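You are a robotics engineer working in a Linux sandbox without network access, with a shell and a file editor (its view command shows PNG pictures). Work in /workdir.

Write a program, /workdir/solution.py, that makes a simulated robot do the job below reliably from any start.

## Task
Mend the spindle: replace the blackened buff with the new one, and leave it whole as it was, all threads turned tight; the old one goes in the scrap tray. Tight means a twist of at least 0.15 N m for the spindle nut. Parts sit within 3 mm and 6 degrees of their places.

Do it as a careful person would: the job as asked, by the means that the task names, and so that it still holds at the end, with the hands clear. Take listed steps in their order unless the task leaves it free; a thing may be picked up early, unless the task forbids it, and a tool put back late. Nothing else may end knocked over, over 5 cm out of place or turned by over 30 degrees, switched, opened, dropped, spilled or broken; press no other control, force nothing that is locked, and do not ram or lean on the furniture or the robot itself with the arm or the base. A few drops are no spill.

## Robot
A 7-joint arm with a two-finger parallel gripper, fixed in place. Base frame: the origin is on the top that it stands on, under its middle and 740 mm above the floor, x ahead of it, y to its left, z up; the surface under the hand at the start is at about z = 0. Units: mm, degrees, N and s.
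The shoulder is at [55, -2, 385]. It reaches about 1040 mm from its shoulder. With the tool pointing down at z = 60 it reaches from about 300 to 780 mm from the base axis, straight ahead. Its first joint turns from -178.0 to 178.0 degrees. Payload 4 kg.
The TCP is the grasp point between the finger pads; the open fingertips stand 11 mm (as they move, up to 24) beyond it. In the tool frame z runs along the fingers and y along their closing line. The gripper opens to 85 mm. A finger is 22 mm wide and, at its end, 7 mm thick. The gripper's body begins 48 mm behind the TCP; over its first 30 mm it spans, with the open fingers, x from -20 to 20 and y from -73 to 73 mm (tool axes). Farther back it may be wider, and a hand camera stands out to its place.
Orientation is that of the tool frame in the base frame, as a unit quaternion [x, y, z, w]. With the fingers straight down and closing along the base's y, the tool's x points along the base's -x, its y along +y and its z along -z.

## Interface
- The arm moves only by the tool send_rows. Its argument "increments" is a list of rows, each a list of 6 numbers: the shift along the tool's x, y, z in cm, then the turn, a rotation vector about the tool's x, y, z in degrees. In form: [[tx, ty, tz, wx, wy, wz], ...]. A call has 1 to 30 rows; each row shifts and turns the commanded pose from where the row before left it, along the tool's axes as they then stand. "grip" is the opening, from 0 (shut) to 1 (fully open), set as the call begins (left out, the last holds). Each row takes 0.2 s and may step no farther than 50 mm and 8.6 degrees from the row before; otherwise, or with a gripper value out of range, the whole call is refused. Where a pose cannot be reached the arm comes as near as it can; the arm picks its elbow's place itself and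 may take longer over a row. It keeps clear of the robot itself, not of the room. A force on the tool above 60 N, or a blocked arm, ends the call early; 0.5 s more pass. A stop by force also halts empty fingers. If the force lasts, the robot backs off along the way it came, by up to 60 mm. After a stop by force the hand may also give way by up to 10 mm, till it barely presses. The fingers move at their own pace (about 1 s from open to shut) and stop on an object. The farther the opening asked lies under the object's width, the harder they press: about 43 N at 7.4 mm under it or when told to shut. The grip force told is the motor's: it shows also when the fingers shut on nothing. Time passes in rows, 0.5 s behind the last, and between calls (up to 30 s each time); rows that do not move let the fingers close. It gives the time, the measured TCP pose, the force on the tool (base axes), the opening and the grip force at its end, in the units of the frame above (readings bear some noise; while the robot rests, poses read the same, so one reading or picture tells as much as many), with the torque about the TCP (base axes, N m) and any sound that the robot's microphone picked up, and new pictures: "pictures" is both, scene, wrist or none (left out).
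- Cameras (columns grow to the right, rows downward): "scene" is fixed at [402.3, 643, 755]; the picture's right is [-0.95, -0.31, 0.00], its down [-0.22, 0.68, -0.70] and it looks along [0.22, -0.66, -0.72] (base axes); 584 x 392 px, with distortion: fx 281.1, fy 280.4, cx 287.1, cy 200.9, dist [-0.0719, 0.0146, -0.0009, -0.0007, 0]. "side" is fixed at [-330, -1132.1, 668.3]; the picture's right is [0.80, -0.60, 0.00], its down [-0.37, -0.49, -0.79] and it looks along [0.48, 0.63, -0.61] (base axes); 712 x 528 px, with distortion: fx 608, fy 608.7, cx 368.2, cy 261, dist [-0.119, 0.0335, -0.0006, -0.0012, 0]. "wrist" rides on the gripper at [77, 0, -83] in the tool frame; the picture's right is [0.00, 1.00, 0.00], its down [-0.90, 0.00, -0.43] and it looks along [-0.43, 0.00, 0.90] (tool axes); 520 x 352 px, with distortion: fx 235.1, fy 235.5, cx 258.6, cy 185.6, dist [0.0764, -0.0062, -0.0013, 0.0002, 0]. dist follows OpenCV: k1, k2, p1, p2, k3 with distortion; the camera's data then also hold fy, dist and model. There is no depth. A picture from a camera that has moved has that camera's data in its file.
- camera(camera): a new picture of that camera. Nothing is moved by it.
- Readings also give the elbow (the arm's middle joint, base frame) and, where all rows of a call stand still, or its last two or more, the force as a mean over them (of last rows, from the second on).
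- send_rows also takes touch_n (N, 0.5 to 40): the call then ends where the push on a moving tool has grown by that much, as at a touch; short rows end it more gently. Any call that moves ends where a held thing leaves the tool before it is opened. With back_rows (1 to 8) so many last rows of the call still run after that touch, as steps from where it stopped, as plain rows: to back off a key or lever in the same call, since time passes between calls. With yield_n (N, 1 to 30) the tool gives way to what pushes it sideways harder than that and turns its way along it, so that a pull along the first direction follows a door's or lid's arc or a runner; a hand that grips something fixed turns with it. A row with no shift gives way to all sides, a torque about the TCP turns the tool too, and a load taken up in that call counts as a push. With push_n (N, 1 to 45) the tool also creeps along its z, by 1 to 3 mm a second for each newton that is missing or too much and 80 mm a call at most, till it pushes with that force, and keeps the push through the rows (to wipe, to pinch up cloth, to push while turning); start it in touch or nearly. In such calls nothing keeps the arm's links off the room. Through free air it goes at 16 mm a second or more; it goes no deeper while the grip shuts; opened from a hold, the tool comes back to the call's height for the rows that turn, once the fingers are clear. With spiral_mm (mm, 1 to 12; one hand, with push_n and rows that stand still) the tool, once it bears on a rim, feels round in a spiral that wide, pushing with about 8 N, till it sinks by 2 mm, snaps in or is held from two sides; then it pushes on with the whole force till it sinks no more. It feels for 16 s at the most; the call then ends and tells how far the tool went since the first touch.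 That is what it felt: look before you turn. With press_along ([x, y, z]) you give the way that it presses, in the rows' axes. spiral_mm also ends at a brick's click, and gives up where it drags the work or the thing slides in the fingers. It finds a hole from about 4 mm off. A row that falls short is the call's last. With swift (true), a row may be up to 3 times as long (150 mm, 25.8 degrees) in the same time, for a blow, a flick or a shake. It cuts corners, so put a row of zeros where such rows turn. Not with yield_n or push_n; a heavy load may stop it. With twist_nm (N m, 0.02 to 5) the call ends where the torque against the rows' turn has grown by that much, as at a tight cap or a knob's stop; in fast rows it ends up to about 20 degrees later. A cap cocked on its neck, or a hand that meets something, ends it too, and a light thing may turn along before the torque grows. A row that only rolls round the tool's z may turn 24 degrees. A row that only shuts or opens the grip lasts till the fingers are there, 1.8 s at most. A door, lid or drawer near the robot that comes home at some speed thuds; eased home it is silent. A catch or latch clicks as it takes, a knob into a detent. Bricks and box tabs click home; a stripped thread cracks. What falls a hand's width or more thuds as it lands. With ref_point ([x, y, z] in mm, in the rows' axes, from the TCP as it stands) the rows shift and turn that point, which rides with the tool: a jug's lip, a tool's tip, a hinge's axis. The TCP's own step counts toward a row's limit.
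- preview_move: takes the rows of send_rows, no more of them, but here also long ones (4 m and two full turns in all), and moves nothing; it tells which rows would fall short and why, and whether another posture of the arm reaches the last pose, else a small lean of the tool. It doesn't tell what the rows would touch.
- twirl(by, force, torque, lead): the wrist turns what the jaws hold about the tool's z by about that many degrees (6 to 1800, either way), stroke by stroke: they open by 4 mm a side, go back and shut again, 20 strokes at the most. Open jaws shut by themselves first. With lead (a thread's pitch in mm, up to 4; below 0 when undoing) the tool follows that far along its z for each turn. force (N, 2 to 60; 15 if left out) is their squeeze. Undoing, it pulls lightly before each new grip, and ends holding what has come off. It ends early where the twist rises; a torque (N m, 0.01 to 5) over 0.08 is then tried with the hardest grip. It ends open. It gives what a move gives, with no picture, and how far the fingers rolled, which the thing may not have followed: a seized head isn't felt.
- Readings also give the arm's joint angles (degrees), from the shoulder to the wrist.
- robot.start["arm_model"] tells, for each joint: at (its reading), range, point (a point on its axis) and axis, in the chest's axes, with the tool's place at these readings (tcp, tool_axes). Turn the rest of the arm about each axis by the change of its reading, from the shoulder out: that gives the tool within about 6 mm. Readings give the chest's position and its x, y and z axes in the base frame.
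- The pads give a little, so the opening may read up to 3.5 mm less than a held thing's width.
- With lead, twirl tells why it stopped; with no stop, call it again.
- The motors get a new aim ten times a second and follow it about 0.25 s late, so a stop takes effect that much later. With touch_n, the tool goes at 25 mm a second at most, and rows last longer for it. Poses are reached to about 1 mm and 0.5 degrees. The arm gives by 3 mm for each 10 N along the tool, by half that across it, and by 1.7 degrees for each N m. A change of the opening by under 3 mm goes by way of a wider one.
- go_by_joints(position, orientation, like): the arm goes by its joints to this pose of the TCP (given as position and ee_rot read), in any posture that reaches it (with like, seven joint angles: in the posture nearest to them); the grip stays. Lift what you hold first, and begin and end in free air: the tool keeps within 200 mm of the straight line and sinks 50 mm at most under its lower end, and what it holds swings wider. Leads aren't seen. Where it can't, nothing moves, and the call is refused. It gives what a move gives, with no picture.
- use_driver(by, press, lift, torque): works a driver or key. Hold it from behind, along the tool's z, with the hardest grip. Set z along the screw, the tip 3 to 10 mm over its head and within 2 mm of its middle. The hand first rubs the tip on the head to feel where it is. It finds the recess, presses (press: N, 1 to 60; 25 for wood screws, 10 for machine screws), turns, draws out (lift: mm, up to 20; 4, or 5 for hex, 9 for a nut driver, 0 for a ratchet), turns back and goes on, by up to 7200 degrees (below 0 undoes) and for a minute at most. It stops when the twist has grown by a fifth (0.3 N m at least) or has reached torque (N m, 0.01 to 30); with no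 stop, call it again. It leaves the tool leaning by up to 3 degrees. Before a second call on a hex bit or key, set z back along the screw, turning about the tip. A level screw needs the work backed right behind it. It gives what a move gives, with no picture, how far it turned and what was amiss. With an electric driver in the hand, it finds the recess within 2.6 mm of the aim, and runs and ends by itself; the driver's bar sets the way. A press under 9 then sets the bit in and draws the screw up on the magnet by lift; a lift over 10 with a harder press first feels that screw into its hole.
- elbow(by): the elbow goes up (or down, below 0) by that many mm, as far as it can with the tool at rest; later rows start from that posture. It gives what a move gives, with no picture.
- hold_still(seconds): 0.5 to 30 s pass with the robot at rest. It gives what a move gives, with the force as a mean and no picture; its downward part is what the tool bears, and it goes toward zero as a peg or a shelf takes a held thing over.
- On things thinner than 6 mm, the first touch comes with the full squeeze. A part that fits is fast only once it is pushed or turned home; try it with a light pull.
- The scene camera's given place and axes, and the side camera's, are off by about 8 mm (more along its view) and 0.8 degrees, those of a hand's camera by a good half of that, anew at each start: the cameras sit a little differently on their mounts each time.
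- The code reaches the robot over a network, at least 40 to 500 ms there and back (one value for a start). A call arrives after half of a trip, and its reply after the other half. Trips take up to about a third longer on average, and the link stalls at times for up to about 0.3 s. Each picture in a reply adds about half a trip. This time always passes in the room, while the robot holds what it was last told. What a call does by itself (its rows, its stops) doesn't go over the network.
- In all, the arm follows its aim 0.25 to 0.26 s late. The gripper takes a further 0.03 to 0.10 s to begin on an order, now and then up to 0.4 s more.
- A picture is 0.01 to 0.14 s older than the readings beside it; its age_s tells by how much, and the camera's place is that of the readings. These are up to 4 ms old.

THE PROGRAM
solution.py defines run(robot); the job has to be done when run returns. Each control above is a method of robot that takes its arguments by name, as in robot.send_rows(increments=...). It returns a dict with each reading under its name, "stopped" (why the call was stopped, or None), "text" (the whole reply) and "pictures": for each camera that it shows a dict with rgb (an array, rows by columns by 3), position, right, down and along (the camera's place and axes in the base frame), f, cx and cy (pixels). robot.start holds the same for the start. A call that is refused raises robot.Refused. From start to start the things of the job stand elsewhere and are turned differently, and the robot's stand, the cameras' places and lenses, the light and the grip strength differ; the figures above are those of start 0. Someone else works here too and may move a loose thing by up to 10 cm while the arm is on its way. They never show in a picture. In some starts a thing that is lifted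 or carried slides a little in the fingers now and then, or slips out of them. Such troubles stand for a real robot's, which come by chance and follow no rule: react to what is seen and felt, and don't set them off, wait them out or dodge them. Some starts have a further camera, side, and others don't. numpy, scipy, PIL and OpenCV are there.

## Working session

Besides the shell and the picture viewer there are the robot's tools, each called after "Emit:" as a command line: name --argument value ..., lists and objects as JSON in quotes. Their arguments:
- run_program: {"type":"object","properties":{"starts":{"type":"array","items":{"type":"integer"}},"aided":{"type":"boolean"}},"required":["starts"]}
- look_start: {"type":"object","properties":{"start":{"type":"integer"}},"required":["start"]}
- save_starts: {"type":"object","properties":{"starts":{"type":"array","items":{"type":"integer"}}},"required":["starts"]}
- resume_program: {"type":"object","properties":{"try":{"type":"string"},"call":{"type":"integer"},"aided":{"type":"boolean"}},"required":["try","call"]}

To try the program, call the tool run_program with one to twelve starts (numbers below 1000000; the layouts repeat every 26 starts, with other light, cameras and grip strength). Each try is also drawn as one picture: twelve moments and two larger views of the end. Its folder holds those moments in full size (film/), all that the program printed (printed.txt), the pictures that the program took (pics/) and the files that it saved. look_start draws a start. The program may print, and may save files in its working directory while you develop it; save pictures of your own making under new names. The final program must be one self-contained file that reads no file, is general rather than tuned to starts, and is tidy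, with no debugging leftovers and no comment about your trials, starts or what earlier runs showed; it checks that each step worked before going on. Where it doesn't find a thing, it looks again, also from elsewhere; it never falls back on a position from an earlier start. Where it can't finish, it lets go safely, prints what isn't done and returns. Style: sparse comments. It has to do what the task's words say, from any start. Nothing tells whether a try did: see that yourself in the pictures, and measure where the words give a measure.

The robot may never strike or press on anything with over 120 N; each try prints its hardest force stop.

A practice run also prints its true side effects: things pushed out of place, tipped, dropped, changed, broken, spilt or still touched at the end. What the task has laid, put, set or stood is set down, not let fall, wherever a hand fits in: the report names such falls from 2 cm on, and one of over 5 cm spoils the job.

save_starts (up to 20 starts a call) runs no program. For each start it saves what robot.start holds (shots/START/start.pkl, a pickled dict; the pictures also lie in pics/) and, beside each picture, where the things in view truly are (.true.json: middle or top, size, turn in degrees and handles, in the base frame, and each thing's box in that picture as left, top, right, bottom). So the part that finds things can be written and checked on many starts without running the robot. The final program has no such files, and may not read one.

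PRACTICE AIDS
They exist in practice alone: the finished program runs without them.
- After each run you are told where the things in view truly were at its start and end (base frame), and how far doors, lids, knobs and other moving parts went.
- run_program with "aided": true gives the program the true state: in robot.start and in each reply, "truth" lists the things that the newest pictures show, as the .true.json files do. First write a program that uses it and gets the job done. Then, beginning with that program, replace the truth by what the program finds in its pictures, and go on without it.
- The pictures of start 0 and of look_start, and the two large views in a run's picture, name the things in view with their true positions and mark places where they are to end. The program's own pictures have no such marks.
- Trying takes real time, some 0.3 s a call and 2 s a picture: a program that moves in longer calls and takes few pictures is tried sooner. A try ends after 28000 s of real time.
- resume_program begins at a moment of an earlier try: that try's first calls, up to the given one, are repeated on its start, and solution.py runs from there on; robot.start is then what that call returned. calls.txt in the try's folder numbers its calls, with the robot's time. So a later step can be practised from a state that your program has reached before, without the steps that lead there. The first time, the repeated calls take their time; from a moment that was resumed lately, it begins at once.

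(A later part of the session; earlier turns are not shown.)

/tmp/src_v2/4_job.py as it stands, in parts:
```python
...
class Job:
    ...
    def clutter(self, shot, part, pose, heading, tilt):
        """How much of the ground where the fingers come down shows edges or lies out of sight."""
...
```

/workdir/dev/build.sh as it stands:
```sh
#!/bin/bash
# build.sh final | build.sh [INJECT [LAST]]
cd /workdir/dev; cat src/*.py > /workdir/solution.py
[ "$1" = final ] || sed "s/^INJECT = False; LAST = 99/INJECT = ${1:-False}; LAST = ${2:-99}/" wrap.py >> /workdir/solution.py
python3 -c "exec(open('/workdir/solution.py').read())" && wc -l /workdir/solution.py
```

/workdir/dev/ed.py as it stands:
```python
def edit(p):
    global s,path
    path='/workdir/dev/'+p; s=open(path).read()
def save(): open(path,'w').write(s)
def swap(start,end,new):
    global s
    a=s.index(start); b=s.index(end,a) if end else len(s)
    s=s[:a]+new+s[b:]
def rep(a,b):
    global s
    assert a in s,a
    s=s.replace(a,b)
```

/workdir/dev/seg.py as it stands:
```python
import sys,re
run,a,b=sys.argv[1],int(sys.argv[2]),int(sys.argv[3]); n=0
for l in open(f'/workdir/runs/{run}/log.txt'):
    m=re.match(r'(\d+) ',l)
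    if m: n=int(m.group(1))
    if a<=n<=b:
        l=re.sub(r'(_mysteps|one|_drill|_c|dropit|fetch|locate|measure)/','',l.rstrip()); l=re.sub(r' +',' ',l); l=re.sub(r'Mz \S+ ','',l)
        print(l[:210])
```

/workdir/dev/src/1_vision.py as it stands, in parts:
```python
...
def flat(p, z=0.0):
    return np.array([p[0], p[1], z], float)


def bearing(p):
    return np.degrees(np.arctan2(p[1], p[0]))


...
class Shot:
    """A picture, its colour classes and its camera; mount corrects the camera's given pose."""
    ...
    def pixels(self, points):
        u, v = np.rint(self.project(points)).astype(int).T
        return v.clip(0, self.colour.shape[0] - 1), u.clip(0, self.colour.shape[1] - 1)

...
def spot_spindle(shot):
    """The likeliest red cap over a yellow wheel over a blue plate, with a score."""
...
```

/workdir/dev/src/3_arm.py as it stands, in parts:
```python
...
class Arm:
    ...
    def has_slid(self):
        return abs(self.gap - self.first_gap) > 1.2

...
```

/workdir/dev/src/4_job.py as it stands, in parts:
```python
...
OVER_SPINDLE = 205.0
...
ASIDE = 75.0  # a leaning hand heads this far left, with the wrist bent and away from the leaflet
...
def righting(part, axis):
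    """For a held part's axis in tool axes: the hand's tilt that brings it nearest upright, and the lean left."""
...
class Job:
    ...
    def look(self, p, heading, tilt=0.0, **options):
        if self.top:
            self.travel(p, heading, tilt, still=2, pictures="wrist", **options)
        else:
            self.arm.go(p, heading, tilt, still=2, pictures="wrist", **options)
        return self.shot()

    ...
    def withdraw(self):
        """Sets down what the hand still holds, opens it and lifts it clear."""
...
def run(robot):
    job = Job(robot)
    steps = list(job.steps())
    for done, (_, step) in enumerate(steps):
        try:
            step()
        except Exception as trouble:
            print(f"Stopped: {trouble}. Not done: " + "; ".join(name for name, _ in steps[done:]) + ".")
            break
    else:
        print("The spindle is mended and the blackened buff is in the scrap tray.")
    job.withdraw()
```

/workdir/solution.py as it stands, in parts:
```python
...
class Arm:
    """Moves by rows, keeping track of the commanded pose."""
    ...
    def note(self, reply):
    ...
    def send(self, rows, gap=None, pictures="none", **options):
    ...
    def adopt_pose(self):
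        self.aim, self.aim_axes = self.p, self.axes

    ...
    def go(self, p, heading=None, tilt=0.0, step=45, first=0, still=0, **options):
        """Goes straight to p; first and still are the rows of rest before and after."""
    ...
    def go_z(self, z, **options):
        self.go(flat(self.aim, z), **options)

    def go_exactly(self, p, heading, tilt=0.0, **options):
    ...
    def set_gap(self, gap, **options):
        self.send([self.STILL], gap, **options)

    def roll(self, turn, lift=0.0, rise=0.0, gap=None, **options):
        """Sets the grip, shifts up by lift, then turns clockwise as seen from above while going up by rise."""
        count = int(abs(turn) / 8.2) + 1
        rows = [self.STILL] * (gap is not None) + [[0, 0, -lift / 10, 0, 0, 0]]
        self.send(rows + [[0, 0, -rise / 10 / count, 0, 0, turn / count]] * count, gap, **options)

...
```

```bash
cd /workdir; python3 dev/seg.py 029_start375 193 206 | grep -v "spacer" | cut -c1-170; echo; python3 dev/seg.py 029_start338 70 81 | grep -v "spacer" | cut -c1-170; python3 dev/seg.py 029_start338 72 72 | grep HELD; grep -H "HELD buff\|HELD stitched" runs/029*/log.txt | sed 's/  */ /g; s/runs.029_start//; s/.log.txt: HELD//' | tr '\n' ';'
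```

```text
193 501.0 g/pick/travel/go 1 {'grip': 65} [ 153. -685.9 57.8] h-77 t-0 F [ 0.4 0. -0.3] g 64.7 q [-9 10 66 2]
194 503.2 g/pick/go_exactly/go 3 [ 153.4 -684.9 52.5] h-77 t-0 F [ 0.4 -0.2 0. ] g 64.7 q [-9 10 66 1]
195 504.6 g/pick/go_exactly/go 3 [ 153.6 -686.7 54.2] h-77 t-0 F [-0.2 -0.3 -0.1] g 64.7 q [-9 10 66 2]
196 506.6 g/pick/go 6 {'touch_n': 4} [ 153.7 -687.5 23.5] h-78 t-0 F [-0.5 -0.5 -0.3] g 64.7 q [-9 10 65 1]
197 508.1 g/pick/close_on/set_gap 1 {'grip': 43} [ 153.8 -687.9 24.4] h-78 t-0 F [0.2 0.1 0.3] g 53.5 q [-9 10 65 1]
198 509.7 g/pick/go_z/go 4 [ 152.3 -688.2 91.7] h-78 t-0 F [ 0.4 0.3 -0.7] g 53.5 q [-9 9 70 2]
 HELD stitched cotton wheel [-2.2 -0.2 15.7] 0
 # pick (cotton wheel) -> True
199 511.2 g/put_on/slide_on/arrive/look/travel/go 3 [ 152.6 -687. 206.8] h-78 t-0 F [-0.2 1.2 -1. ] g 53.5 q [-8 8 83 2]
200 513.2 g/put_on/slide_on/arrive/look/travel/go 5 [ 54.8 -597.3 206.8] h-85 t-0 F [-0.2 0.4 0. ] g 52.2 q [-10 8 63 0]
 # fit_plate () -> ([ 55.23 -596.69 0. ] 26.76)
 # slide_on (cotton wheel) -> False
201 514.6 g/put_on/go_z/go 1 [ 54.7 -597.2 206.8] h-85 t-0 F [ 0.1 0. -0.6] g 52.2 q [-10 8 63 0]
202 516.3 g/put_on/park/set_down/travel/go 3 [ 152.4 -688.4 207.3] h-78 t-0 F [-0.2 -0.9 -0.5] g 52.2 q [-9 8 83 2]
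203 518.1 g/put_on/park/set_down/travel/go 4 [ 153.7 -686.7 56.1] h-78 t-0 F [-0.7 0.6 -0.6] g 52.2 q [-8 8 66 1]
204 521.5 g/put_on/park/set_down/go 13 {'touch_n': 3} [ 152.2 -686.6 24.7] h-78 t-0 F [ 0. 0.2 -1.1] g 52.2 q [-7 8 64 2] the force on the tool changed by a
205 523.0 g/put_on/park/set_down/let_go/set_gap 1 {'grip': 65} [ 152.2 -686.6 24.6] h-78 t-0 F [ 0.1 -0.1 0.2] g 65.5 q [-7 8 64 2]
 TRUE stitched cotton wheel [152.0, -685.0, 9.0] 0
206 524.4 g/put_on/park/set_down/go_z/go 2 [ 151.8 -686.3 90.1] h-78 t-0 F [0.2 0. 0.2] g 65.5 q [-7 8 69 2]
 # set_down () -> True

70 232.1 g/take_off/unscrew/comes_free/go_z/go 4 [ 130.1 -565.5 165.6] h43 t-0 F [ 0.1 0.2 -0.4] g 27.8 q [-38 35 60 101]
 MOVED spindle nut [130.0, -565.0, 148.0] 0
71 233.6 g/take_off/unscrew/comes_free/go_z/go 4 [ 130.9 -566.2 167.1] h43 t-0 F [-0.2 -0.1 -0.5] g 27.8 q [-38 35 60 102]
72 235.2 g/take_off/go_z/go 4 [ 129.8 -565.9 203.7] h43 t-0 F [-0.1 0.3 -1.4] g 27.8 q [-39 33 64 103]
 HELD spindle nut [ 0.2 0.2 17.7] 0
73 236.6 g/park/set_down/travel/go 3 [ 185.7 -450.7 203.1] h52 t-0 F [-0.9 0.2 0.7] g 27.8 q [-43 35 53 96]
 SLID spindle nut [ 0.8 -0.2 26.1] [ 0.6 -0.4 8.4] [186.0, -450.0, 177.0] 3
74 238.1 g/park/set_down/travel/go 4 [ 186.5 -451.3 54.5] h52 t0 F [ 0. -0.2 -1.2] g 27.8 q [-31 47 36 87]
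75 240.6 g/park/set_down/go 13 {'touch_n': 3} [ 186.2 -450. 34.2] h52 t0 F [-1. 0.3 0.8] g 27.8 q [-29 49 33 86] the force on the tool changed by a
76 241.7 g/park/set_down/go_z/go 2 [ 186.5 -449.1 90.5] h52 t0 F [0.9 0.1 0. ] g 27.8 q [-34 44 39 89]
 # set_down () -> False
77 243.2 g/park/set_down/travel/go 3 [ 187.8 -450. 204.2] h52 t0 F [-0.1 -0.3 -1.7] g 27.8 q [-42 34 53 97]
78 245.5 g/park/set_down/travel/go 6 [ 182.7 -684.8 203.6] h45 t-0 F [-1.1 0.7 -0.2] g 27.8 q [-36 34 85 115]
79 247.8 g/park/set_down/travel/go 4 [ 181.4 -684.8 55.2] h45 t-0 F [-0.4 0.1 -0.7] g 27.8 q [-35 37 70 112]
80 250.4 g/park/set_down/go 13 {'touch_n': 3} [ 182.2 -686.5 34.5] h45 t-0 F [-0.1 -0.3 -0.1] g 27.8 q [-34 37 69 112] the force on the tool changed by a
81 252.3 g/park/set_down/let_go/set_gap 1 {'grip': 39} [ 181.5 -685.7 33.2] h45 t-0 F [-0. 0.1 0.2] g 38.9 q [-34 37 69 112]
 TRUE spindle nut [183.0, -686.0, 8.0] 0
 HELD spindle nut [ 0.2 0.2 17.7] 0
323 stitched cotton wheel [ 0.6 0.2 14.6] 1;323 buff [ 2.2 0.5 17.8] 13;323 buff [-8.6 -0.6 15.6] 0;323 stitched cotton wheel [-0.3 0.2 14.9] 0;324 stitched cotton wheel [-2. 0.3 16.1] 1;324 buff [-7.5 -0.1 17.8] 0;324 stitched cotton wheel [-3. 0.5 14.6] 0;325 stitched cotton wheel [ 0.3 -0. 14. ] 0;325 buff [-6.1 0.1 16.1] 0;325 stitched cotton wheel [ 0.1 0.5 15. ] 0;326 stitched cotton wheel [-0.4 0.4 15.1] 0;326 buff [-5.2 -0.1 16. ] 0;326 stitched cotton wheel [ 1.2 0.2 15.9] 0;327 stitched cotton wheel [-0.1 -0.2 15.1] 1;327 buff [-39.8 0.7 61.7] 0;327 buff [-8.1 0.4 15. ] 0;327 stitched cotton wheel [-0.3 0.6 13.7] 0;328 stitched cotton wheel [-0.1 -0.3 13.8] 0;328 buff [-5.8 -0.6 15.7] 0;328 stitched cotton wheel [-1.7 0.3 14.9] 0;329 stitched cotton wheel [-0.3 0.1 15.7] 1;329 buff [-7.2 0.1 16. ] 0;329 stitched cotton wheel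 [-0.7 0.1 15.4] 0;338 stitched cotton wheel [-0.4 -0.5 15.6] 1;338 buff [ 0.9 -0.2 15. ] 18;338 buff [-6.5 -0.2 16.3] 0;338 stitched cotton wheel [-0.3 -0.3 14.3] 0;349 stitched cotton wheel [-1.3 0.1 15.4] 1;349 buff [ 5.9 -0.1 14.1] 13;349 buff [-5.8 -0.1 16.5] 0;349 stitched cotton wheel [-0.3 0.3 14. ] 0;364 stitched cotton wheel [-0.2 -0.4 14.4] 1;364 buff [ 2.9 -0. 16.1] 17;364 buff [-6.4 0.3 16.4] 0;364 stitched cotton wheel [-0.5 -0.5 15.5] 0;375 stitched cotton wheel [-1. 0.4 14.1] 1;375 buff [ 4.7 -0.1 17.4] 13;375 buff [-9.9 0.4 16. ] 0;375 stitched cotton wheel [-2.2 -0.2 15.7] 0;375 stitched cotton wheel [-0.5 0.5 13. ] 0;390 stitched cotton wheel [-0.3 0.2 14.9] 1;390 buff [ 2. 0.3 17.6] 18;390 buff [-6.3 -0. 16.8] 0;390 stitched cotton wheel [ 0.5 0.1 14.8] 0;
```

```bash
cd /workdir; python3 - <<'E'
exec(open('/workdir/dev/ed.py').read())
edit('src/3_arm.py'); rep("self.first_gap) > 1.2","self.first_gap) > 1.5"); save()
E
dev/build.sh final; awk 'length>120{print FILENAME":"FNR": "length": "$0}' dev/src/*.py; grep -n "#" solution.py; python3 -m pyflakes solution.py 2>&1 | head; python3 - <<'E'
import ast,re
s=open('/workdir/solution.py').read(); t=ast.parse(s)
names=[n.name for n in ast.walk(t) if isinstance(n,(ast.FunctionDef,ast.ClassDef))]+[x.id for n in t.body if isinstance(n,ast.Assign) for y in n.targets for x in ast.walk(y) if isinstance(x,ast.Name)]
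print('used once:',[n for n in names if len(re.findall(r'\b'+n+r'\b',s))<2])
print([ (a, len(re.findall(r'\.'+a+r'\b',s))) for a in set(re.findall(r'self\.(\w+)',s)) if len(re.findall(r'\.'+a+r'\b',s))<2 and a not in names])
E
```

```text
1372 /workdir/solution.py
dev/src/1_vision.py:129: 122:         xy = cv2.undistortPoints(np.reshape(pixels, (-1, 1, 2)).astype(float), lens, np.array(c.get("dist", np.zeros(5))))
dev/src/4_job.py:45: 121:         picture = (arm.reply.get("pictures") or {}).get("wrist") or arm.robot.camera(camera="wrist")["pictures"]["wrist"]
dev/src/4_job.py:309: 124:                     cost = (2 * askew + 0.6 * righting(part, seen_as.axis @ axes)[1] + (not ready) * (14 + 0.15 * abs(tilt))
dev/src/4_job.py:608: 122:             score, place = spot_spindle(self.look(flat(self.spindle, OVER_SPINDLE), bearing(self.spindle) + turn, gap=85))
14:# Colours as log(R/G), log(B/G), taken against the bench's own.
19:# width: where it is gripped; seat: its underside on the spindle; grip: TCP over its underside;
20:# face: inner radius, outer radius and height of the ring that shows its colour;
21:# rims, the edges seen from above, and profile, its outline: (radius, height).
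504:# Points on the hand's body, its camera and the wrist; and round the fingers with what they hold.
731:BUFF_TILT = 35.0  # straight from above, the palm would meet the spindle's tip before the fingers reach a buff
732:ASIDE = 75.0  # a leaning hand heads this far left, with the wrist bent and away from the leaflet
766:    # Looking
918:    # Moving about
985:    # Holding
1132:    # At the spindle
1211:            # The push of the first stroke keeps the stand from turning along.
1301:    # The job
python3.13: No module named pyflakes
used once: ['run']
[('HALF', 1)]
```

```bash
cd /workdir; python3 - <<'E'
exec(open('/workdir/dev/ed.py').read())
edit('src/1_vision.py')
rep('''        xy = cv2.undistortPoints(np.reshape(pixels, (-1, 1, 2)).astype(float), lens, np.array(c.get("dist", np.zeros(5))))
''','''        distortion = np.array(c.get("dist", np.zeros(5)))
        xy = cv2.undistortPoints(np.reshape(pixels, (-1, 1, 2)).astype(float), lens, distortion)
''')
save()
edit('src/4_job.py')
rep('''        picture = (arm.reply.get("pictures") or {}).get("wrist") or arm.robot.camera(camera="wrist")["pictures"]["wrist"]
        shot = Shot(picture, self.mount, self.bench)
''','''        picture = (arm.reply.get("pictures") or {}).get("wrist")
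        shot = Shot(picture or arm.robot.camera(camera="wrist")["pictures"]["wrist"], self.mount, self.bench)
''')
rep('''                    cost = (2 * askew + 0.6 * righting(part, seen_as.axis @ axes)[1] + (not ready) * (14 + 0.15 * abs(tilt))
                            + max(30 - room, 0) + 10 * max(4 - finger_room, 0) + 3 * abs(shift)
                            + 100 * clutter[shot.pixels(landing)].mean() + 0.1 * abs(turn - ASIDE * (tilt > 20)))
''','''                    cost = (2 * askew + 0.6 * righting(part, seen_as.axis @ axes)[1] + 3 * abs(shift)
                            + (not ready) * (14 + 0.15 * abs(tilt)) + 0.1 * abs(turn - ASIDE * (tilt > 20))
                            + max(30 - room, 0) + 10 * max(4 - finger_room, 0)
                            + 100 * clutter[shot.pixels(landing)].mean())
''')
rep('''            score, place = spot_spindle(self.look(flat(self.spindle, OVER_SPINDLE), bearing(self.spindle) + turn, gap=85))
''','''            shot = self.look(flat(self.spindle, OVER_SPINDLE), bearing(self.spindle) + turn, gap=85)
            score, place = spot_spindle(shot)
''')
rep('''    job.withdraw()''','''    with suppress(robot.Refused):
        job.withdraw()''')
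save()
E
dev/build.sh final; grep -n "HALF" solution.py | head -20 | cut -c1-120; tail -36 solution.py; grep -n "open(\|pickle\|truth\|import" solution.py; cp solution.py /tmp/final_v6.py
```

```text
1376 /workdir/solution.py
37:PLATE_HALF, PLATE_TOP = 60.0, 12.0
38:TRAY_HALF, TRAY_TOP = 65.0, 30.0
211:    return flat(centre) + PLATE_HALF * normals + tangents * np.tile(np.linspace(-54, 54, 14), 4)[:, None], normals
523:    STEP, HALF = 4.0, 560
527:        self.cells = grid(spindle, self.HALF, self.STEP, 0.0)
860:        plate = shot.covered(square(self.spindle, PLATE_HALF + 4, self.plate_yaw, PLATE_TOP)) & (shot.colour == BLUE
870:            shot.hide(np.vstack([square(self.tray.centre, TRAY_HALF + 1, self.tray.yaw, z) for z in (0, TRAY_TOP + 1
927:        from_tray = outside_square(points, self.tray.centre, TRAY_HALF, self.tray.yaw)
928:        solids = [(outside_square(points, self.spindle, PLATE_HALF, self.plate_yaw), GROUNDS[PLATE]),
937:        return outside_square(p, self.tray.centre, TRAY_HALF, self.tray.yaw) < 0
    def steps(self):
        yield "find the spindle, the new buff and the tray", self.survey
        for part in STACK:
            yield f"take the {part.name} off", lambda part=part: self.carry(part, self.park)
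        yield "put the blackened buff in the tray", lambda: self.carry(OLD_BUFF, self.scrap)
        for part in (BUFF, *STACK[::-1]):
            yield f"put the {part.name} on", lambda part=part: self.carry(part, self.put_on)
        yield "see that the spindle stands whole", self.inspect

    def withdraw(self):
        """Sets down what the hand still holds, opens it and lifts it clear."""
        arm = self.arm
        with suppress(Mishap):
            try:
                if arm.held:
                    self.park(arm.held)
            except Failed:
                arm.go_z(10, step=4, touch_n=3)
        arm.held = None
        arm.set_gap(min(arm.gap + 10, 85))
        arm.go_z(max(arm.p[2], 300))


def run(robot):
    job = Job(robot)
    steps = list(job.steps())
    for done, (_, step) in enumerate(steps):
        try:
            step()
        except Exception as trouble:
            print(f"Stopped: {trouble}. Not done: " + "; ".join(name for name, _ in steps[done:]) + ".")
            break
    else:
        print("The spindle is mended and the blackened buff is in the scrap tray.")
    with suppress(robot.Refused):
        job.withdraw()
2:from collections import namedtuple
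3:from contextlib import suppress
4:from itertools import cycle, product
6:import cv2
7:import numpy as np
8:from scipy import ndimage
9:from scipy.optimize import least_squares, minimize
10:from scipy.spatial.transform import Rotation
```

Emit:
run_program --starts '[1001,1002,1003,1004,1005,1006,1007,1008,1009,1010,1011,1012]' --aided false

```text
start 1001: the program ran to its end; ended at 811 s after 297 calls; force stops 0; side effects: none; picture: runs/030_start1001/film.png
truly, at the start (base frame, mm): spindle stand middle [-2.0, -508.0, 77.0], turned -117.0 degrees; green abrasive wheel middle [-2.0, -508.0, 46.0], turned -117.0 degrees; buff middle [77.0, -277.0, 17.0], turned -59.0 degrees; stitched cotton wheel middle [-2.0, -508.0, 105.0], turned -117.0 degrees; clamp flange middle [-2.0, -508.0, 120.0], turned -117.0 degrees; spindle nut middle [-2.0, -508.0, 134.0], turned -117.0 degrees; tip cap middle [-2.0, -508.0, 153.0], turned -117.0 degrees; blackened buff middle [-2.0, -508.0, 74.0], turned -117.0 degrees; worn tray top [74.0, -749.0, 4.0], turned -124.0 degrees; spares board middle [37.0, -259.0, 9.0], turned -94.0 degrees; scrap tray middle [74.0, -749.0, 15.0], turned -124.0 degrees
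truly, at the end (base frame, mm): spindle stand middle [-2.0, -508.0, 77.0], turned -117.0 degrees; green abrasive wheel middle [-2.0, -508.0, 46.0], turned -117.0 degrees; buff middle [-2.0, -507.0, 74.0], turned -75.0 degrees; stitched cotton wheel middle [-2.0, -507.0, 105.0], turned -141.0 degrees; clamp flange middle [-2.0, -507.0, 120.0], turned -111.0 degrees; spindle nut middle [-2.0, -508.0, 134.0], turned 28.0 degrees; tip cap middle [-2.0, -508.0, 153.0], turned -117.0 degrees; blackened buff middle [75.0, -749.0, 12.0], turned -151.0 degrees; worn tray top [74.0, -749.0, 4.0], turned -124.0 degrees; scrap tray middle [74.0, -749.0, 15.0], turned -124.0 degrees; spares board middle [37.0, -259.0, 9.0], turned -94.0 degrees; spindle leaflet middle [343.0, -500.0, 133.0], turned -93.0 degrees
The spindle is mended and the blackened buff is in the scrap tray.

start 1002: the program ran to its end; ended at 770 s after 298 calls; force stops 0; side effects: none; picture: runs/030_start1002/film.png
truly, at the start (base frame, mm): spindle stand middle [3.0, -660.0, 77.0], turned -83.0 degrees; green abrasive wheel middle [3.0, -660.0, 46.0], turned -83.0 degrees; buff middle [86.0, -538.0, 8.0], turned 70.0 degrees; stitched cotton wheel middle [3.0, -660.0, 105.0], turned -83.0 degrees; clamp flange middle [3.0, -660.0, 120.0], turned -83.0 degrees; spindle nut middle [3.0, -660.0, 134.0], turned -83.0 degrees; tip cap middle [3.0, -660.0, 153.0], turned -83.0 degrees; blackened buff middle [3.0, -660.0, 74.0], turned -83.0 degrees; worn tray top [81.0, -831.0, 4.0], turned -115.0 degrees; spindle leaflet middle [300.0, -492.0, 133.0], turned -77.0 degrees; spares board middle [20.0, -333.0, 9.0], turned -87.0 degrees
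truly, at the end (base frame, mm): spindle stand middle [3.0, -660.0, 77.0], turned -83.0 degrees; green abrasive wheel middle [3.0, -660.0, 46.0], turned -83.0 degrees; buff middle [3.0, -660.0, 74.0], turned 61.0 degrees; stitched cotton wheel middle [3.0, -660.0, 105.0], turned -88.0 degrees; clamp flange middle [3.0, -660.0, 120.0], turned -75.0 degrees; spindle nut middle [3.0, -660.0, 134.0], turned 56.0 degrees; tip cap middle [3.0, -660.0, 153.0], turned -83.0 degrees; blackened buff middle [81.0, -830.0, 12.0], turned -117.0 degrees; worn tray top [81.0, -831.0, 4.0], turned -115.0 degrees; scrap tray middle [81.0, -831.0, 15.0], turned -115.0 degrees; spindle leaflet middle [300.0, -492.0, 133.0], turned -77.0 degrees; spares board middle [20.0, -333.0, 9.0], turned -87.0 degrees
The spindle is mended and the blackened buff is in the scrap tray.

start 1003: the program ran to its end; ended at 687 s after 297 calls; force stops 0; side effects: none; picture: runs/030_start1003/film.png
truly, at the start (base frame, mm): spindle stand middle [157.0, -553.0, 77.0], turned -60.0 degrees; green abrasive wheel middle [157.0, -553.0, 46.0], turned -60.0 degrees; buff middle [93.0, -305.0, 17.0], turned -138.0 degrees; stitched cotton wheel middle [157.0, -553.0, 105.0], turned -60.0 degrees; clamp flange middle [157.0, -553.0, 120.0], turned -60.0 degrees; spindle nut middle [157.0, -553.0, 134.0], turned -60.0 degrees; tip cap middle [157.0, -553.0, 153.0], turned -60.0 degrees; blackened buff middle [157.0, -553.0, 74.0], turned -60.0 degrees; worn tray top [0.0, -780.0, 4.0], turned -119.0 degrees; spindle leaflet middle [404.0, -559.0, 133.0], turned -95.0 degrees; spares board middle [69.0, -268.0, 9.0], turned -74.0 degrees
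truly, at the end (base frame, mm): spindle stand middle [157.0, -553.0, 77.0], turned -60.0 degrees; green abrasive wheel middle [157.0, -553.0, 46.0], turned -60.0 degrees; buff middle [156.0, -553.0, 74.0], turned -149.0 degrees; stitched cotton wheel middle [156.0, -553.0, 105.0], turned -55.0 degrees; clamp flange middle [156.0, -553.0, 120.0], turned -56.0 degrees; spindle nut middle [157.0, -553.0, 134.0], turned 86.0 degrees; tip cap middle [157.0, -553.0, 153.0], turned -66.0 degrees; blackened buff middle [-1.0, -780.0, 12.0], turned -115.0 degrees; worn tray top [0.0, -780.0, 4.0], turned -119.0 degrees; spindle leaflet middle [404.0, -559.0, 133.0], turned -95.0 degrees; scrap tray middle [0.0, -780.0, 15.0], turned -119.0 degrees; spares board middle [69.0, -268.0, 9.0], turned -74.0 degrees
The spindle is mended and the blackened buff is in the scrap tray.

start 1004: the program ran to its end; ended at 688 s after 305 calls; force stops 0; side effects: none; picture: runs/030_start1004/film.png
truly, at the start (base frame, mm): spindle stand middle [430.0, 466.0, 77.0], turned 34.0 degrees; green abrasive wheel middle [430.0, 466.0, 46.0], turned 34.0 degrees; buff middle [378.0, 337.0, 8.0], turned 83.0 degrees; stitched cotton wheel middle [430.0, 466.0, 105.0], turned 34.0 degrees; clamp flange middle [430.0, 466.0, 120.0], turned 34.0 degrees; spindle nut middle [430.0, 466.0, 134.0], turned 34.0 degrees; tip cap middle [430.0, 466.0, 153.0], turned 34.0 degrees; blackened buff middle [430.0, 466.0, 74.0], turned 34.0 degrees; worn tray top [624.0, 555.0, 4.0], turned 25.0 degrees; spindle leaflet middle [153.0, 581.0, 133.0], turned 45.0 degrees; spares board middle [198.0, 272.0, 9.0], turned 43.0 degrees
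truly, at the end (base frame, mm): spindle stand middle [430.0, 466.0, 77.0], turned 34.0 degrees; green abrasive wheel middle [430.0, 466.0, 46.0], turned 34.0 degrees; buff middle [430.0, 466.0, 74.0], turned 63.0 degrees; stitched cotton wheel middle [429.0, 466.0, 105.0], turned 35.0 degrees; clamp flange middle [430.0, 466.0, 120.0], turned 32.0 degrees; spindle nut middle [430.0, 466.0, 134.0], turned 132.0 degrees; tip cap middle [430.0, 466.0, 153.0], turned 35.0 degrees; blackened buff middle [623.0, 556.0, 12.0], turned -14.0 degrees; worn tray top [624.0, 555.0, 4.0], turned 25.0 degrees; scrap tray middle [624.0, 555.0, 15.0], turned 25.0 degrees; spindle leaflet middle [153.0, 581.0, 133.0], turned 45.0 degrees; spares board middle [198.0, 272.0, 9.0], turned 43.0 degrees
The spindle is mended and the blackened buff is in the scrap tray.

start 1005: the program ran to its end; ended at 744 s after 331 calls; force stops 0; side effects: none; picture: runs/030_start1005/film.png
truly, at the start (base frame, mm): spindle stand middle [-13.0, -628.0, 77.0], turned -82.0 degrees; green abrasive wheel middle [-13.0, -628.0, 46.0], turned -82.0 degrees; buff middle [-21.0, -497.0, 8.0], turned -10.0 degrees; stitched cotton wheel middle [-13.0, -628.0, 105.0], turned -82.0 degrees; clamp flange middle [-13.0, -628.0, 120.0], turned -82.0 degrees; spindle nut middle [-13.0, -628.0, 134.0], turned -82.0 degrees; tip cap middle [-13.0, -628.0, 153.0], turned -82.0 degrees; blackened buff middle [-13.0, -628.0, 74.0], turned -82.0 degrees; worn tray top [52.0, -824.0, 4.0], turned -79.0 degrees
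truly, at the end (base frame, mm): spindle stand middle [-13.0, -628.0, 77.0], turned -82.0 degrees; green abrasive wheel middle [-13.0, -628.0, 46.0], turned -82.0 degrees; buff middle [-13.0, -628.0, 74.0], turned -9.0 degrees; stitched cotton wheel middle [-13.0, -628.0, 105.0], turned -91.0 degrees; clamp flange middle [-13.0, -628.0, 120.0], turned -76.0 degrees; spindle nut middle [-13.0, -628.0, 134.0], turned -68.0 degrees; tip cap middle [-13.0, -628.0, 153.0], turned -83.0 degrees; blackened buff middle [53.0, -822.0, 12.0], turned -116.0 degrees; worn tray top [52.0, -824.0, 4.0], turned -79.0 degrees; scrap tray middle [52.0, -824.0, 15.0], turned -79.0 degrees; spindle leaflet middle [295.0, -579.0, 133.0], turned -90.0 degrees; spares board middle [30.0, -319.0, 9.0], turned -107.0 degrees
The spindle is mended and the blackened buff is in the scrap tray.

start 1006: the program ran to its end; ended at 756 s after 313 calls; force stops 0; side effects: none; picture: runs/030_start1006/film.png
truly, at the start (base frame, mm): spindle stand middle [390.0, 498.0, 77.0], turned 46.0 degrees; green abrasive wheel middle [390.0, 498.0, 46.0], turned 46.0 degrees; buff middle [217.0, 363.0, 17.0], turned -74.0 degrees; stitched cotton wheel middle [390.0, 498.0, 105.0], turned 46.0 degrees; clamp flange middle [390.0, 498.0, 120.0], turned 46.0 degrees; spindle nut middle [390.0, 498.0, 134.0], turned 46.0 degrees; tip cap middle [390.0, 498.0, 153.0], turned 46.0 degrees; blackened buff middle [390.0, 498.0, 74.0], turned 46.0 degrees; worn tray top [541.0, 704.0, 4.0], turned 47.0 degrees; spindle leaflet middle [154.0, 700.0, 133.0], turned 35.0 degrees; spares board middle [203.0, 318.0, 9.0], turned 34.0 degrees
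truly, at the end (base frame, mm): spindle stand middle [390.0, 499.0, 77.0], turned 46.0 degrees; green abrasive wheel middle [390.0, 499.0, 46.0], turned 46.0 degrees; buff middle [390.0, 499.0, 74.0], turned -85.0 degrees; stitched cotton wheel middle [390.0, 498.0, 105.0], turned 28.0 degrees; clamp flange middle [389.0, 499.0, 120.0], turned 45.0 degrees; spindle nut middle [390.0, 499.0, 134.0], turned -169.0 degrees; tip cap middle [390.0, 499.0, 153.0], turned 48.0 degrees; blackened buff middle [540.0, 704.0, 12.0], turned 5.0 degrees; worn tray top [541.0, 704.0, 4.0], turned 47.0 degrees; spindle leaflet middle [154.0, 700.0, 133.0], turned 35.0 degrees; scrap tray middle [541.0, 704.0, 15.0], turned 47.0 degrees; spares board middle [203.0, 318.0, 9.0], turned 34.0 degrees
The spindle is mended and the blackened buff is in the scrap tray.

start 1007: the program ran to its end; ended at 779 s after 306 calls; force stops 0; side effects: none; picture: runs/030_start1007/film.png
truly, at the start (base frame, mm): spindle stand middle [449.0, 461.0, 77.0], turned 89.0 degrees; green abrasive wheel middle [449.0, 461.0, 46.0], turned 89.0 degrees; buff middle [216.0, 365.0, 17.0], turned 57.0 degrees; stitched cotton wheel middle [449.0, 461.0, 105.0], turned 89.0 degrees; clamp flange middle [449.0, 461.0, 120.0], turned 89.0 degrees; spindle nut middle [449.0, 461.0, 134.0], turned 89.0 degrees; tip cap middle [449.0, 461.0, 153.0], turned 89.0 degrees; blackened buff middle [449.0, 461.0, 74.0], turned 89.0 degrees; worn tray top [573.0, 692.0, 4.0], turned 41.0 degrees; spares board middle [204.0, 309.0, 9.0], turned 39.0 degrees
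truly, at the end (base frame, mm): spindle stand middle [449.0, 461.0, 77.0], turned 89.0 degrees; green abrasive wheel middle [449.0, 461.0, 46.0], turned 89.0 degrees; buff middle [449.0, 462.0, 74.0], turned 43.0 degrees; stitched cotton wheel middle [449.0, 460.0, 105.0], turned 90.0 degrees; clamp flange middle [448.0, 461.0, 120.0], turned 89.0 degrees; spindle nut middle [449.0, 461.0, 134.0], turned -92.0 degrees; tip cap middle [449.0, 461.0, 153.0], turned 91.0 degrees; blackened buff middle [571.0, 690.0, 12.0], turned 45.0 degrees; worn tray top [573.0, 692.0, 4.0], turned 41.0 degrees; scrap tray middle [573.0, 692.0, 15.0], turned 41.0 degrees; spindle leaflet middle [169.0, 671.0, 133.0], turned 39.0 degrees; spares board middle [204.0, 309.0, 9.0], turned 39.0 degrees
The spindle is mended and the blackened buff is in the scrap tray.

start 1008: the program ran to its end; ended at 750 s after 297 calls; force stops 0; side effects: none; picture: runs/030_start1008/film.png
truly, at the start (base frame, mm): spindle stand middle [26.0, -568.0, 77.0], turned -75.0 degrees; green abrasive wheel middle [26.0, -568.0, 46.0], turned -75.0 degrees; buff middle [148.0, -525.0, 8.0], turned -121.0 degrees; stitched cotton wheel middle [26.0, -568.0, 105.0], turned -75.0 degrees; clamp flange middle [26.0, -568.0, 120.0], turned -75.0 degrees; spindle nut middle [26.0, -568.0, 134.0], turned -75.0 degrees; tip cap middle [26.0, -568.0, 153.0], turned -75.0 degrees; blackened buff middle [26.0, -568.0, 74.0], turned -75.0 degrees; worn tray top [105.0, -787.0, 4.0], turned -83.0 degrees; spares board middle [52.0, -309.0, 9.0], turned -96.0 degrees; spindle leaflet middle [344.0, -468.0, 133.0], turned -82.0 degrees
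truly, at the end (base frame, mm): spindle stand middle [26.0, -568.0, 77.0], turned -75.0 degrees; green abrasive wheel middle [26.0, -568.0, 46.0], turned -75.0 degrees; buff middle [26.0, -568.0, 74.0], turned -114.0 degrees; stitched cotton wheel middle [26.0, -567.0, 105.0], turned -59.0 degrees; clamp flange middle [26.0, -568.0, 120.0], turned -70.0 degrees; spindle nut middle [26.0, -568.0, 134.0], turned 12.0 degrees; tip cap middle [26.0, -568.0, 153.0], turned -76.0 degrees; blackened buff middle [104.0, -786.0, 12.0], turned -110.0 degrees; worn tray top [105.0, -787.0, 4.0], turned -83.0 degrees; scrap tray middle [105.0, -787.0, 15.0], turned -83.0 degrees; spindle leaflet middle [344.0, -468.0, 133.0], turned -82.0 degrees; spares board middle [52.0, -309.0, 9.0], turned -96.0 degrees
The spindle is mended and the blackened buff is in the scrap tray.

start 1009: the program ran to its end; ended at 768 s after 345 calls; force stops 0; side effects: none; picture: runs/030_start1009/film.png
truly, at the start (base frame, mm): spindle stand middle [398.0, 505.0, 77.0], turned 68.0 degrees; green abrasive wheel middle [398.0, 505.0, 46.0], turned 68.0 degrees; buff middle [241.0, 471.0, 8.0], turned -92.0 degrees; stitched cotton wheel middle [398.0, 505.0, 105.0], turned 68.0 degrees; clamp flange middle [398.0, 505.0, 120.0], turned 68.0 degrees; spindle nut middle [398.0, 505.0, 134.0], turned 68.0 degrees; tip cap middle [398.0, 505.0, 153.0], turned 68.0 degrees; blackened buff middle [398.0, 505.0, 74.0], turned 68.0 degrees; worn tray top [548.0, 629.0, 4.0], turned 23.0 degrees; spindle leaflet middle [164.0, 655.0, 133.0], turned 54.0 degrees; spares board middle [206.0, 266.0, 9.0], turned 51.0 degrees
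truly, at the end (base frame, mm): spindle stand middle [398.0, 504.0, 77.0], turned 68.0 degrees; green abrasive wheel middle [398.0, 504.0, 46.0], turned 68.0 degrees; buff middle [399.0, 505.0, 74.0], turned -104.0 degrees; stitched cotton wheel middle [399.0, 505.0, 105.0], turned 69.0 degrees; clamp flange middle [398.0, 504.0, 120.0], turned 161.0 degrees; spindle nut middle [398.0, 504.0, 134.0], turned 120.0 degrees; tip cap middle [398.0, 504.0, 153.0], turned -69.0 degrees; blackened buff middle [545.0, 630.0, 12.0], turned 25.0 degrees; worn tray top [548.0, 629.0, 4.0], turned 23.0 degrees; spindle leaflet middle [164.0, 655.0, 133.0], turned 54.0 degrees; scrap tray middle [548.0, 629.0, 15.0], turned 23.0 degrees; spares board middle [206.0, 266.0, 9.0], turned 51.0 degrees
The spindle is mended and the blackened buff is in the scrap tray.

start 1010: the program ran to its end; ended at 878 s after 398 calls; force stops 0; side effects: none; picture: runs/030_start1010/film.png
truly, at the start (base frame, mm): spindle stand middle [81.0, -555.0, 77.0], turned -107.0 degrees; green abrasive wheel middle [81.0, -555.0, 46.0], turned -107.0 degrees; buff middle [208.0, -471.0, 8.0], turned 2.0 degrees; stitched cotton wheel middle [81.0, -555.0, 105.0], turned -107.0 degrees; clamp flange middle [81.0, -555.0, 120.0], turned -107.0 degrees; spindle nut middle [81.0, -555.0, 134.0], turned -107.0 degrees; tip cap middle [81.0, -555.0, 153.0], turned -107.0 degrees; blackened buff middle [81.0, -555.0, 74.0], turned -107.0 degrees; worn tray top [19.0, -754.0, 4.0], turned -73.0 degrees; spindle leaflet middle [406.0, -573.0, 133.0], turned -89.0 degrees; spares board middle [36.0, -277.0, 9.0], turned -78.0 degrees
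truly, at the end (base frame, mm): spindle stand middle [81.0, -555.0, 77.0], turned -108.0 degrees; green abrasive wheel middle [81.0, -555.0, 46.0], turned -107.0 degrees; buff middle [81.0, -556.0, 74.0], turned 6.0 degrees; stitched cotton wheel middle [81.0, -555.0, 105.0], turned -112.0 degrees; clamp flange middle [80.0, -555.0, 120.0], turned -102.0 degrees; spindle nut middle [81.0, -555.0, 134.0], turned 162.0 degrees; tip cap middle [81.0, -555.0, 153.0], turned -112.0 degrees; blackened buff middle [17.0, -755.0, 12.0], turned -150.0 degrees; worn tray top [19.0, -754.0, 4.0], turned -73.0 degrees; scrap tray middle [19.0, -754.0, 15.0], turned -73.0 degrees; spindle leaflet middle [406.0, -573.0, 133.0], turned -89.0 degrees; spares board middle [36.0, -277.0, 9.0], turned -78.0 degrees
The spindle is mended and the blackened buff is in the scrap tray.

start 1011: the program ran to its end; ended at 844 s after 311 calls; force stops 0; side effects: none; picture: runs/030_start1011/film.png
truly, at the start (base frame, mm): spindle stand middle [158.0, -598.0, 77.0], turned -64.0 degrees; green abrasive wheel middle [158.0, -598.0, 46.0], turned -64.0 degrees; buff middle [179.0, -406.0, 17.0], turned 22.0 degrees; stitched cotton wheel middle [158.0, -598.0, 105.0], turned -64.0 degrees; clamp flange middle [158.0, -598.0, 120.0], turned -64.0 degrees; spindle nut middle [158.0, -598.0, 134.0], turned -64.0 degrees; tip cap middle [158.0, -598.0, 153.0], turned -64.0 degrees; blackened buff middle [158.0, -598.0, 74.0], turned -64.0 degrees; worn tray top [145.0, -839.0, 4.0], turned -65.0 degrees; spindle leaflet middle [368.0, -568.0, 133.0], turned -87.0 degrees; spares board middle [83.0, -353.0, 9.0], turned -103.0 degrees
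truly, at the end (base frame, mm): spindle stand middle [158.0, -598.0, 77.0], turned -64.0 degrees; green abrasive wheel middle [158.0, -598.0, 46.0], turned -64.0 degrees; buff middle [158.0, -598.0, 74.0], turned 8.0 degrees; stitched cotton wheel middle [158.0, -598.0, 105.0], turned -60.0 degrees; clamp flange middle [158.0, -598.0, 120.0], turned -59.0 degrees; spindle nut middle [158.0, -598.0, 134.0], turned 33.0 degrees; tip cap middle [158.0, -598.0, 153.0], turned -66.0 degrees; blackened buff middle [144.0, -839.0, 12.0], turned -106.0 degrees; worn tray top [145.0, -839.0, 4.0], turned -65.0 degrees; spindle leaflet middle [368.0, -568.0, 133.0], turned -87.0 degrees; scrap tray middle [145.0, -839.0, 15.0], turned -65.0 degrees; spares board middle [83.0, -353.0, 9.0], turned -103.0 degrees
The spindle is mended and the blackened buff is in the scrap tray.

start 1012: the program ran to its end; ended at 775 s after 318 calls; force stops 0; side effects: none; picture: runs/030_start1012/film.png
truly, at the start (base frame, mm): spindle stand middle [344.0, 517.0, 77.0], turned 46.0 degrees; green abrasive wheel middle [344.0, 517.0, 46.0], turned 46.0 degrees; buff middle [407.0, 412.0, 8.0], turned -113.0 degrees; wheel spacer middle [344.0, 517.0, 89.0], turned 46.0 degrees; stitched cotton wheel middle [344.0, 517.0, 105.0], turned 46.0 degrees; clamp flange middle [344.0, 517.0, 120.0], turned 46.0 degrees; spindle nut middle [344.0, 517.0, 134.0], turned 46.0 degrees; tip cap middle [344.0, 517.0, 153.0], turned 46.0 degrees; blackened buff middle [344.0, 517.0, 74.0], turned 46.0 degrees; worn tray top [575.0, 569.0, 4.0], turned 30.0 degrees
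truly, at the end (base frame, mm): spindle stand middle [344.0, 516.0, 77.0], turned 46.0 degrees; green abrasive wheel middle [344.0, 516.0, 46.0], turned 46.0 degrees; buff middle [343.0, 516.0, 74.0], turned -109.0 degrees; wheel spacer middle [344.0, 516.0, 89.0], turned 45.0 degrees; stitched cotton wheel middle [344.0, 517.0, 105.0], turned 46.0 degrees; clamp flange middle [344.0, 516.0, 120.0], turned 38.0 degrees; spindle nut middle [344.0, 516.0, 134.0], turned 148.0 degrees; tip cap middle [344.0, 516.0, 153.0], turned 42.0 degrees; blackened buff middle [575.0, 569.0, 12.0], turned -6.0 degrees; worn tray top [575.0, 569.0, 4.0], turned 30.0 degrees; spindle leaflet middle [143.0, 576.0, 133.0], turned 44.0 degrees; scrap tray middle [575.0, 569.0, 15.0], turned 30.0 degrees; spares board middle [239.0, 249.0, 9.0], turned 59.0 degrees
The spindle is mended and the blackened buff is in the scrap tray.
```

```bash
cd /workdir; cmp solution.py /tmp/final_v6.py && cmp solution.py runs/030_start1010/solution.py && echo same; ls runs/030_start1010; head -5 runs/030_start1010/calls.txt | cut -c1-400; wc runs/030_start1010/calls.txt; grep -c "left the tool" runs/030*/calls.txt; cat runs/030_start1010/printed.txt
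```

```text
same
calls.txt
film
film.png
pics
printed.txt
solution.py
1 4.0 s send_rows
2 5.6 s send_rows
3 7.0 s send_rows
4 10.5 s send_rows
5 13.8 s send_rows
 398 1592 8606 runs/030_start1010/calls.txt
runs/030_start1001/calls.txt:0
runs/030_start1002/calls.txt:0
runs/030_start1003/calls.txt:0
runs/030_start1004/calls.txt:0
runs/030_start1005/calls.txt:0
runs/030_start1006/calls.txt:0
runs/030_start1007/calls.txt:0
runs/030_start1008/calls.txt:0
runs/030_start1009/calls.txt:0
runs/030_start1010/calls.txt:0
runs/030_start1011/calls.txt:0
runs/030_start1012/calls.txt:0
The spindle is mended and the blackened buff is in the scrap tray.
```

View /workdir/runs/030_start1010/film.png

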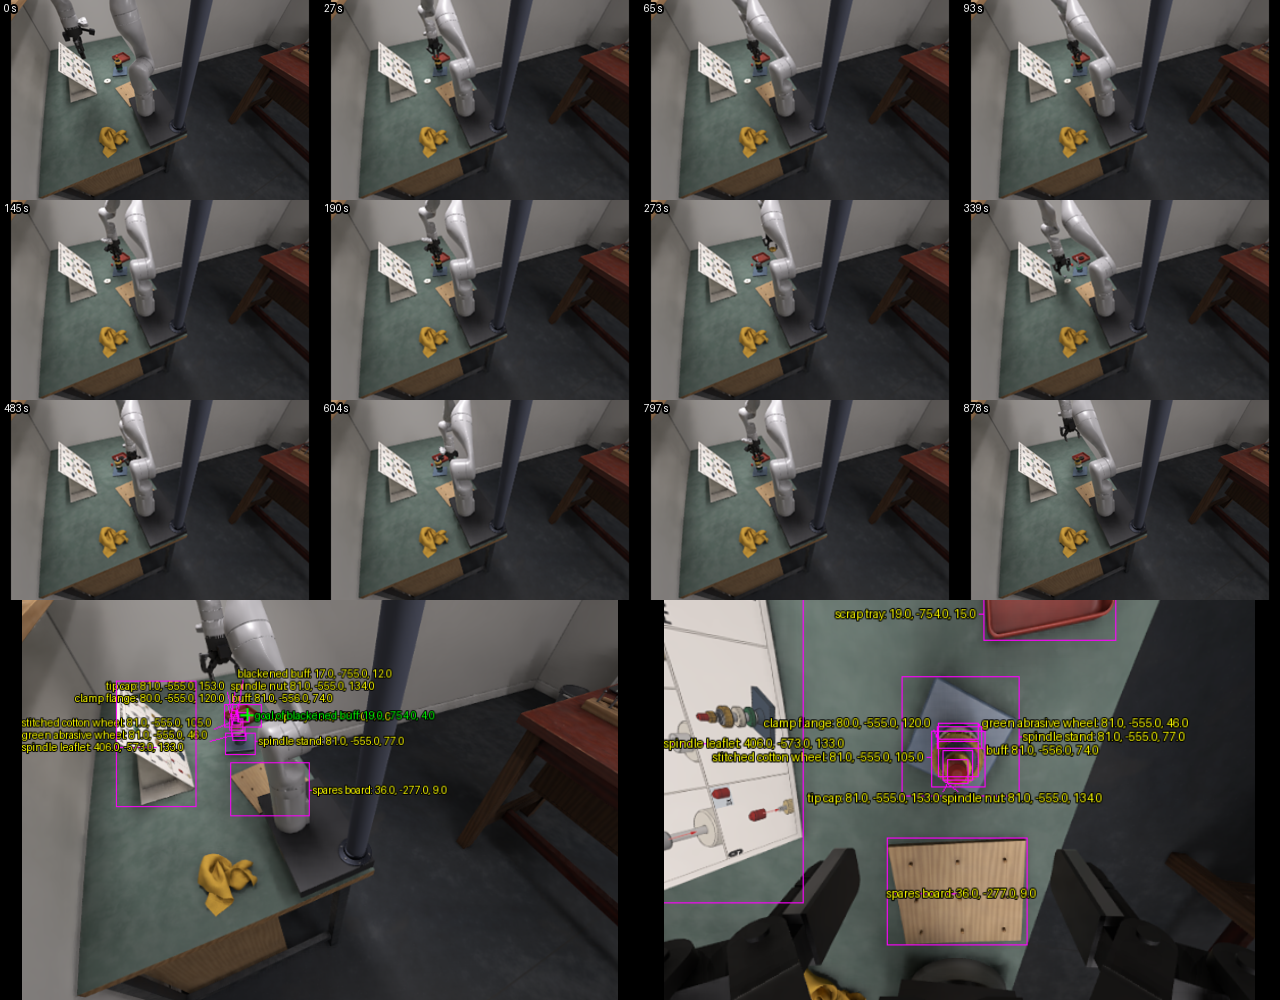

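```bash
cd /workdir; ls runs/030_start1010/pics | tr '\n' ' ' | cut -c1-900; echo; f=$(ls runs/030_start1010/pics/*wrist.json | tail -1); cat $f | tr -d ' \n' | cut -c1-500; echo; for d in runs/030*; do echo -n "$(basename $d) $(ls $d/pics/*wrist.png | wc -l); "; done
```

```text
000_scene.json 000_scene.png 000_side.json 000_side.png 000_wrist.json 000_wrist.png 001_wrist.json 001_wrist.png 002_wrist.json 002_wrist.png 005_wrist.json 005_wrist.png 006_wrist.json 006_wrist.png 008_wrist.json 008_wrist.png 009_wrist.json 009_wrist.png 024_wrist.json 024_wrist.png 111_wrist.json 111_wrist.png 126_wrist.json 126_wrist.png 141_wrist.json 141_wrist.png 155_wrist.json 155_wrist.png 167_wrist.json 167_wrist.png 173_wrist.json 173_wrist.png 175_wrist.json 175_wrist.png 188_wrist.json 188_wrist.png 198_wrist.json 198_wrist.png 208_wrist.json 208_wrist.png 218_wrist.json 218_wrist.png 228_wrist.json 228_wrist.png 238_wrist.json 238_wrist.png 249_wrist.json 249_wrist.png 256_wrist.json 256_wrist.png 268_wrist.json 268_wrist.png 269_wrist.json 269_wrist.png 270_wrist.json 270_wrist.png 289_wrist.json 289_wrist.png 290_wrist.json 290_wrist.png 308_wrist.json 308_wrist.png 309

{"position":[90.0,-631.4,290.1],"right":[-0.9895,-0.1442,0.0018],"down":[-0.1296,0.8948,0.4272],"along":[-0.0633,0.4226,-0.9041],"f":235.1,"cx":258.6,"cy":185.6,"fy":235.5,"dist":[0.0764,-0.0062,-0.0013,0.0002,0],"model":"radial","age_s":0.087}

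030_start1001 30; 030_start1002 27; 030_start1003 27; 030_start1004 27; 030_start1005 29; 030_start1006 30; 030_start1007 28; 030_start1008 27; 030_start1009 34; 030_start1010 36; 030_start1011 28; 030_start1012 27; 
```

```bash
cd /workdir; for s in 1005 1010; do ls runs/030_start$s/pics/*wrist.png | tail -6 | xargs -n1 basename | tr '\n' ' '; echo; done; sed -n '305,316p' runs/030_start1005/calls.txt | tr '\n' ';'; echo; sed -n '372,384p' runs/030_start1010/calls.txt | tr '\n' ';'
cat dev/src/*.py > solution.py; cat >> solution.py <<'E'

def run(robot):
    arm=Arm.__new__(Arm); arm.robot=robot; arm.held=None; arm.width=0; arm.heard=''; arm.note(robot.start); arm.adopt_pose()
    def truth(): return {t['name']:t for t in arm.reply.get('truth') or []}
    arm.go_z(205,still=2,pictures='wrist')
    c=flat(truth()['spindle stand']['centre']); h=bearing(c)
    arm.go(flat(c,205),h,gap=40,still=2,pictures='wrist')
    arm.go_exactly(flat(c,153.5),h,gap=38); arm.roll(0,lift=-2.0,gap=0)
    out=[]
    for i in range(10):
        arm.roll(-1.0); arm.send([arm.STILL]*3); out.append((arm.twist,truth()['spindle nut']['yaw']))
    print(out); arm.set_gap(38); arm.go_z(205)
E
```

```text
250_wrist.png 257_wrist.png 267_wrist.png 361_wrist.png 371_wrist.png 379_wrist.png 
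330_wrist.png 331_wrist.png 340_wrist.png 428_wrist.png 437_wrist.png 446_wrist.png 
305 705.5 s send_rows;306 706.6 s send_rows;307 707.8 s send_rows;308 709.6 s send_rows;309 712.2 s send_rows;310 713.1 s send_rows;311 714.4 s send_rows;312 716.7 s send_rows;313 718.4 s send_rows;314 719.3 s send_rows;315 720.6 s send_rows;316 721.8 s send_rows;
372 839.0 s send_rows;373 840.1 s send_rows;374 842.1 s send_rows;375 844.4 s send_rows;376 845.4 s send_rows;377 846.8 s send_rows;378 848.4 s send_rows;379 850.1 s send_rows;380 851.2 s send_rows;381 852.4 s send_rows;382 853.5 s send_rows;383 855.5 s send_rows;384 856.6 s send_rows;
```

Emit:
resume_program --try "runs/030_start1005" --call 311 --aided true

```text
start 1005: the program ran to its end; ended at 748 s after 28 calls; force stops 0; side effects: none; picture: runs/031_start1005/film.png
truly, at the start (base frame, mm): spindle stand middle [-13.0, -628.0, 77.0], turned -82.0 degrees; green abrasive wheel middle [-13.0, -628.0, 46.0], turned -82.0 degrees; buff middle [-21.0, -497.0, 8.0], turned -10.0 degrees; stitched cotton wheel middle [-13.0, -628.0, 105.0], turned -82.0 degrees; clamp flange middle [-13.0, -628.0, 120.0], turned -82.0 degrees; spindle nut middle [-13.0, -628.0, 134.0], turned -82.0 degrees; tip cap middle [-13.0, -628.0, 153.0], turned -82.0 degrees; blackened buff middle [-13.0, -628.0, 74.0], turned -82.0 degrees; worn tray top [52.0, -824.0, 4.0], turned -79.0 degrees
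truly, at the end (base frame, mm): spindle stand middle [-13.0, -628.0, 77.0], turned -82.0 degrees; green abrasive wheel middle [-13.0, -628.0, 46.0], turned -82.0 degrees; buff middle [-13.0, -628.0, 74.0], turned -9.0 degrees; stitched cotton wheel middle [-13.0, -629.0, 105.0], turned -91.0 degrees; clamp flange middle [-13.0, -628.0, 120.0], turned -76.0 degrees; spindle nut middle [-13.0, -628.0, 134.0], turned -58.0 degrees; tip cap middle [108.0, -690.0, 10.0], turned -72.0 degrees; blackened buff middle [53.0, -822.0, 12.0], turned -116.0 degrees; worn tray top [52.0, -824.0, 4.0], turned -79.0 degrees; scrap tray middle [52.0, -824.0, 15.0], turned -79.0 degrees; spindle leaflet middle [295.0, -579.0, 133.0], turned -90.0 degrees; spares board middle [30.0, -319.0, 9.0], turned -107.0 degrees
[(-0.26, -67.0), (-0.28, -66.0), (-0.27, -65.0), (-0.27, -64.0), (-0.29, -63.0), (-0.27, -62.0), (-0.27, -61.0), (-0.26, -60.0), (-0.25, -59.0), (-0.26, -58.0)]
```

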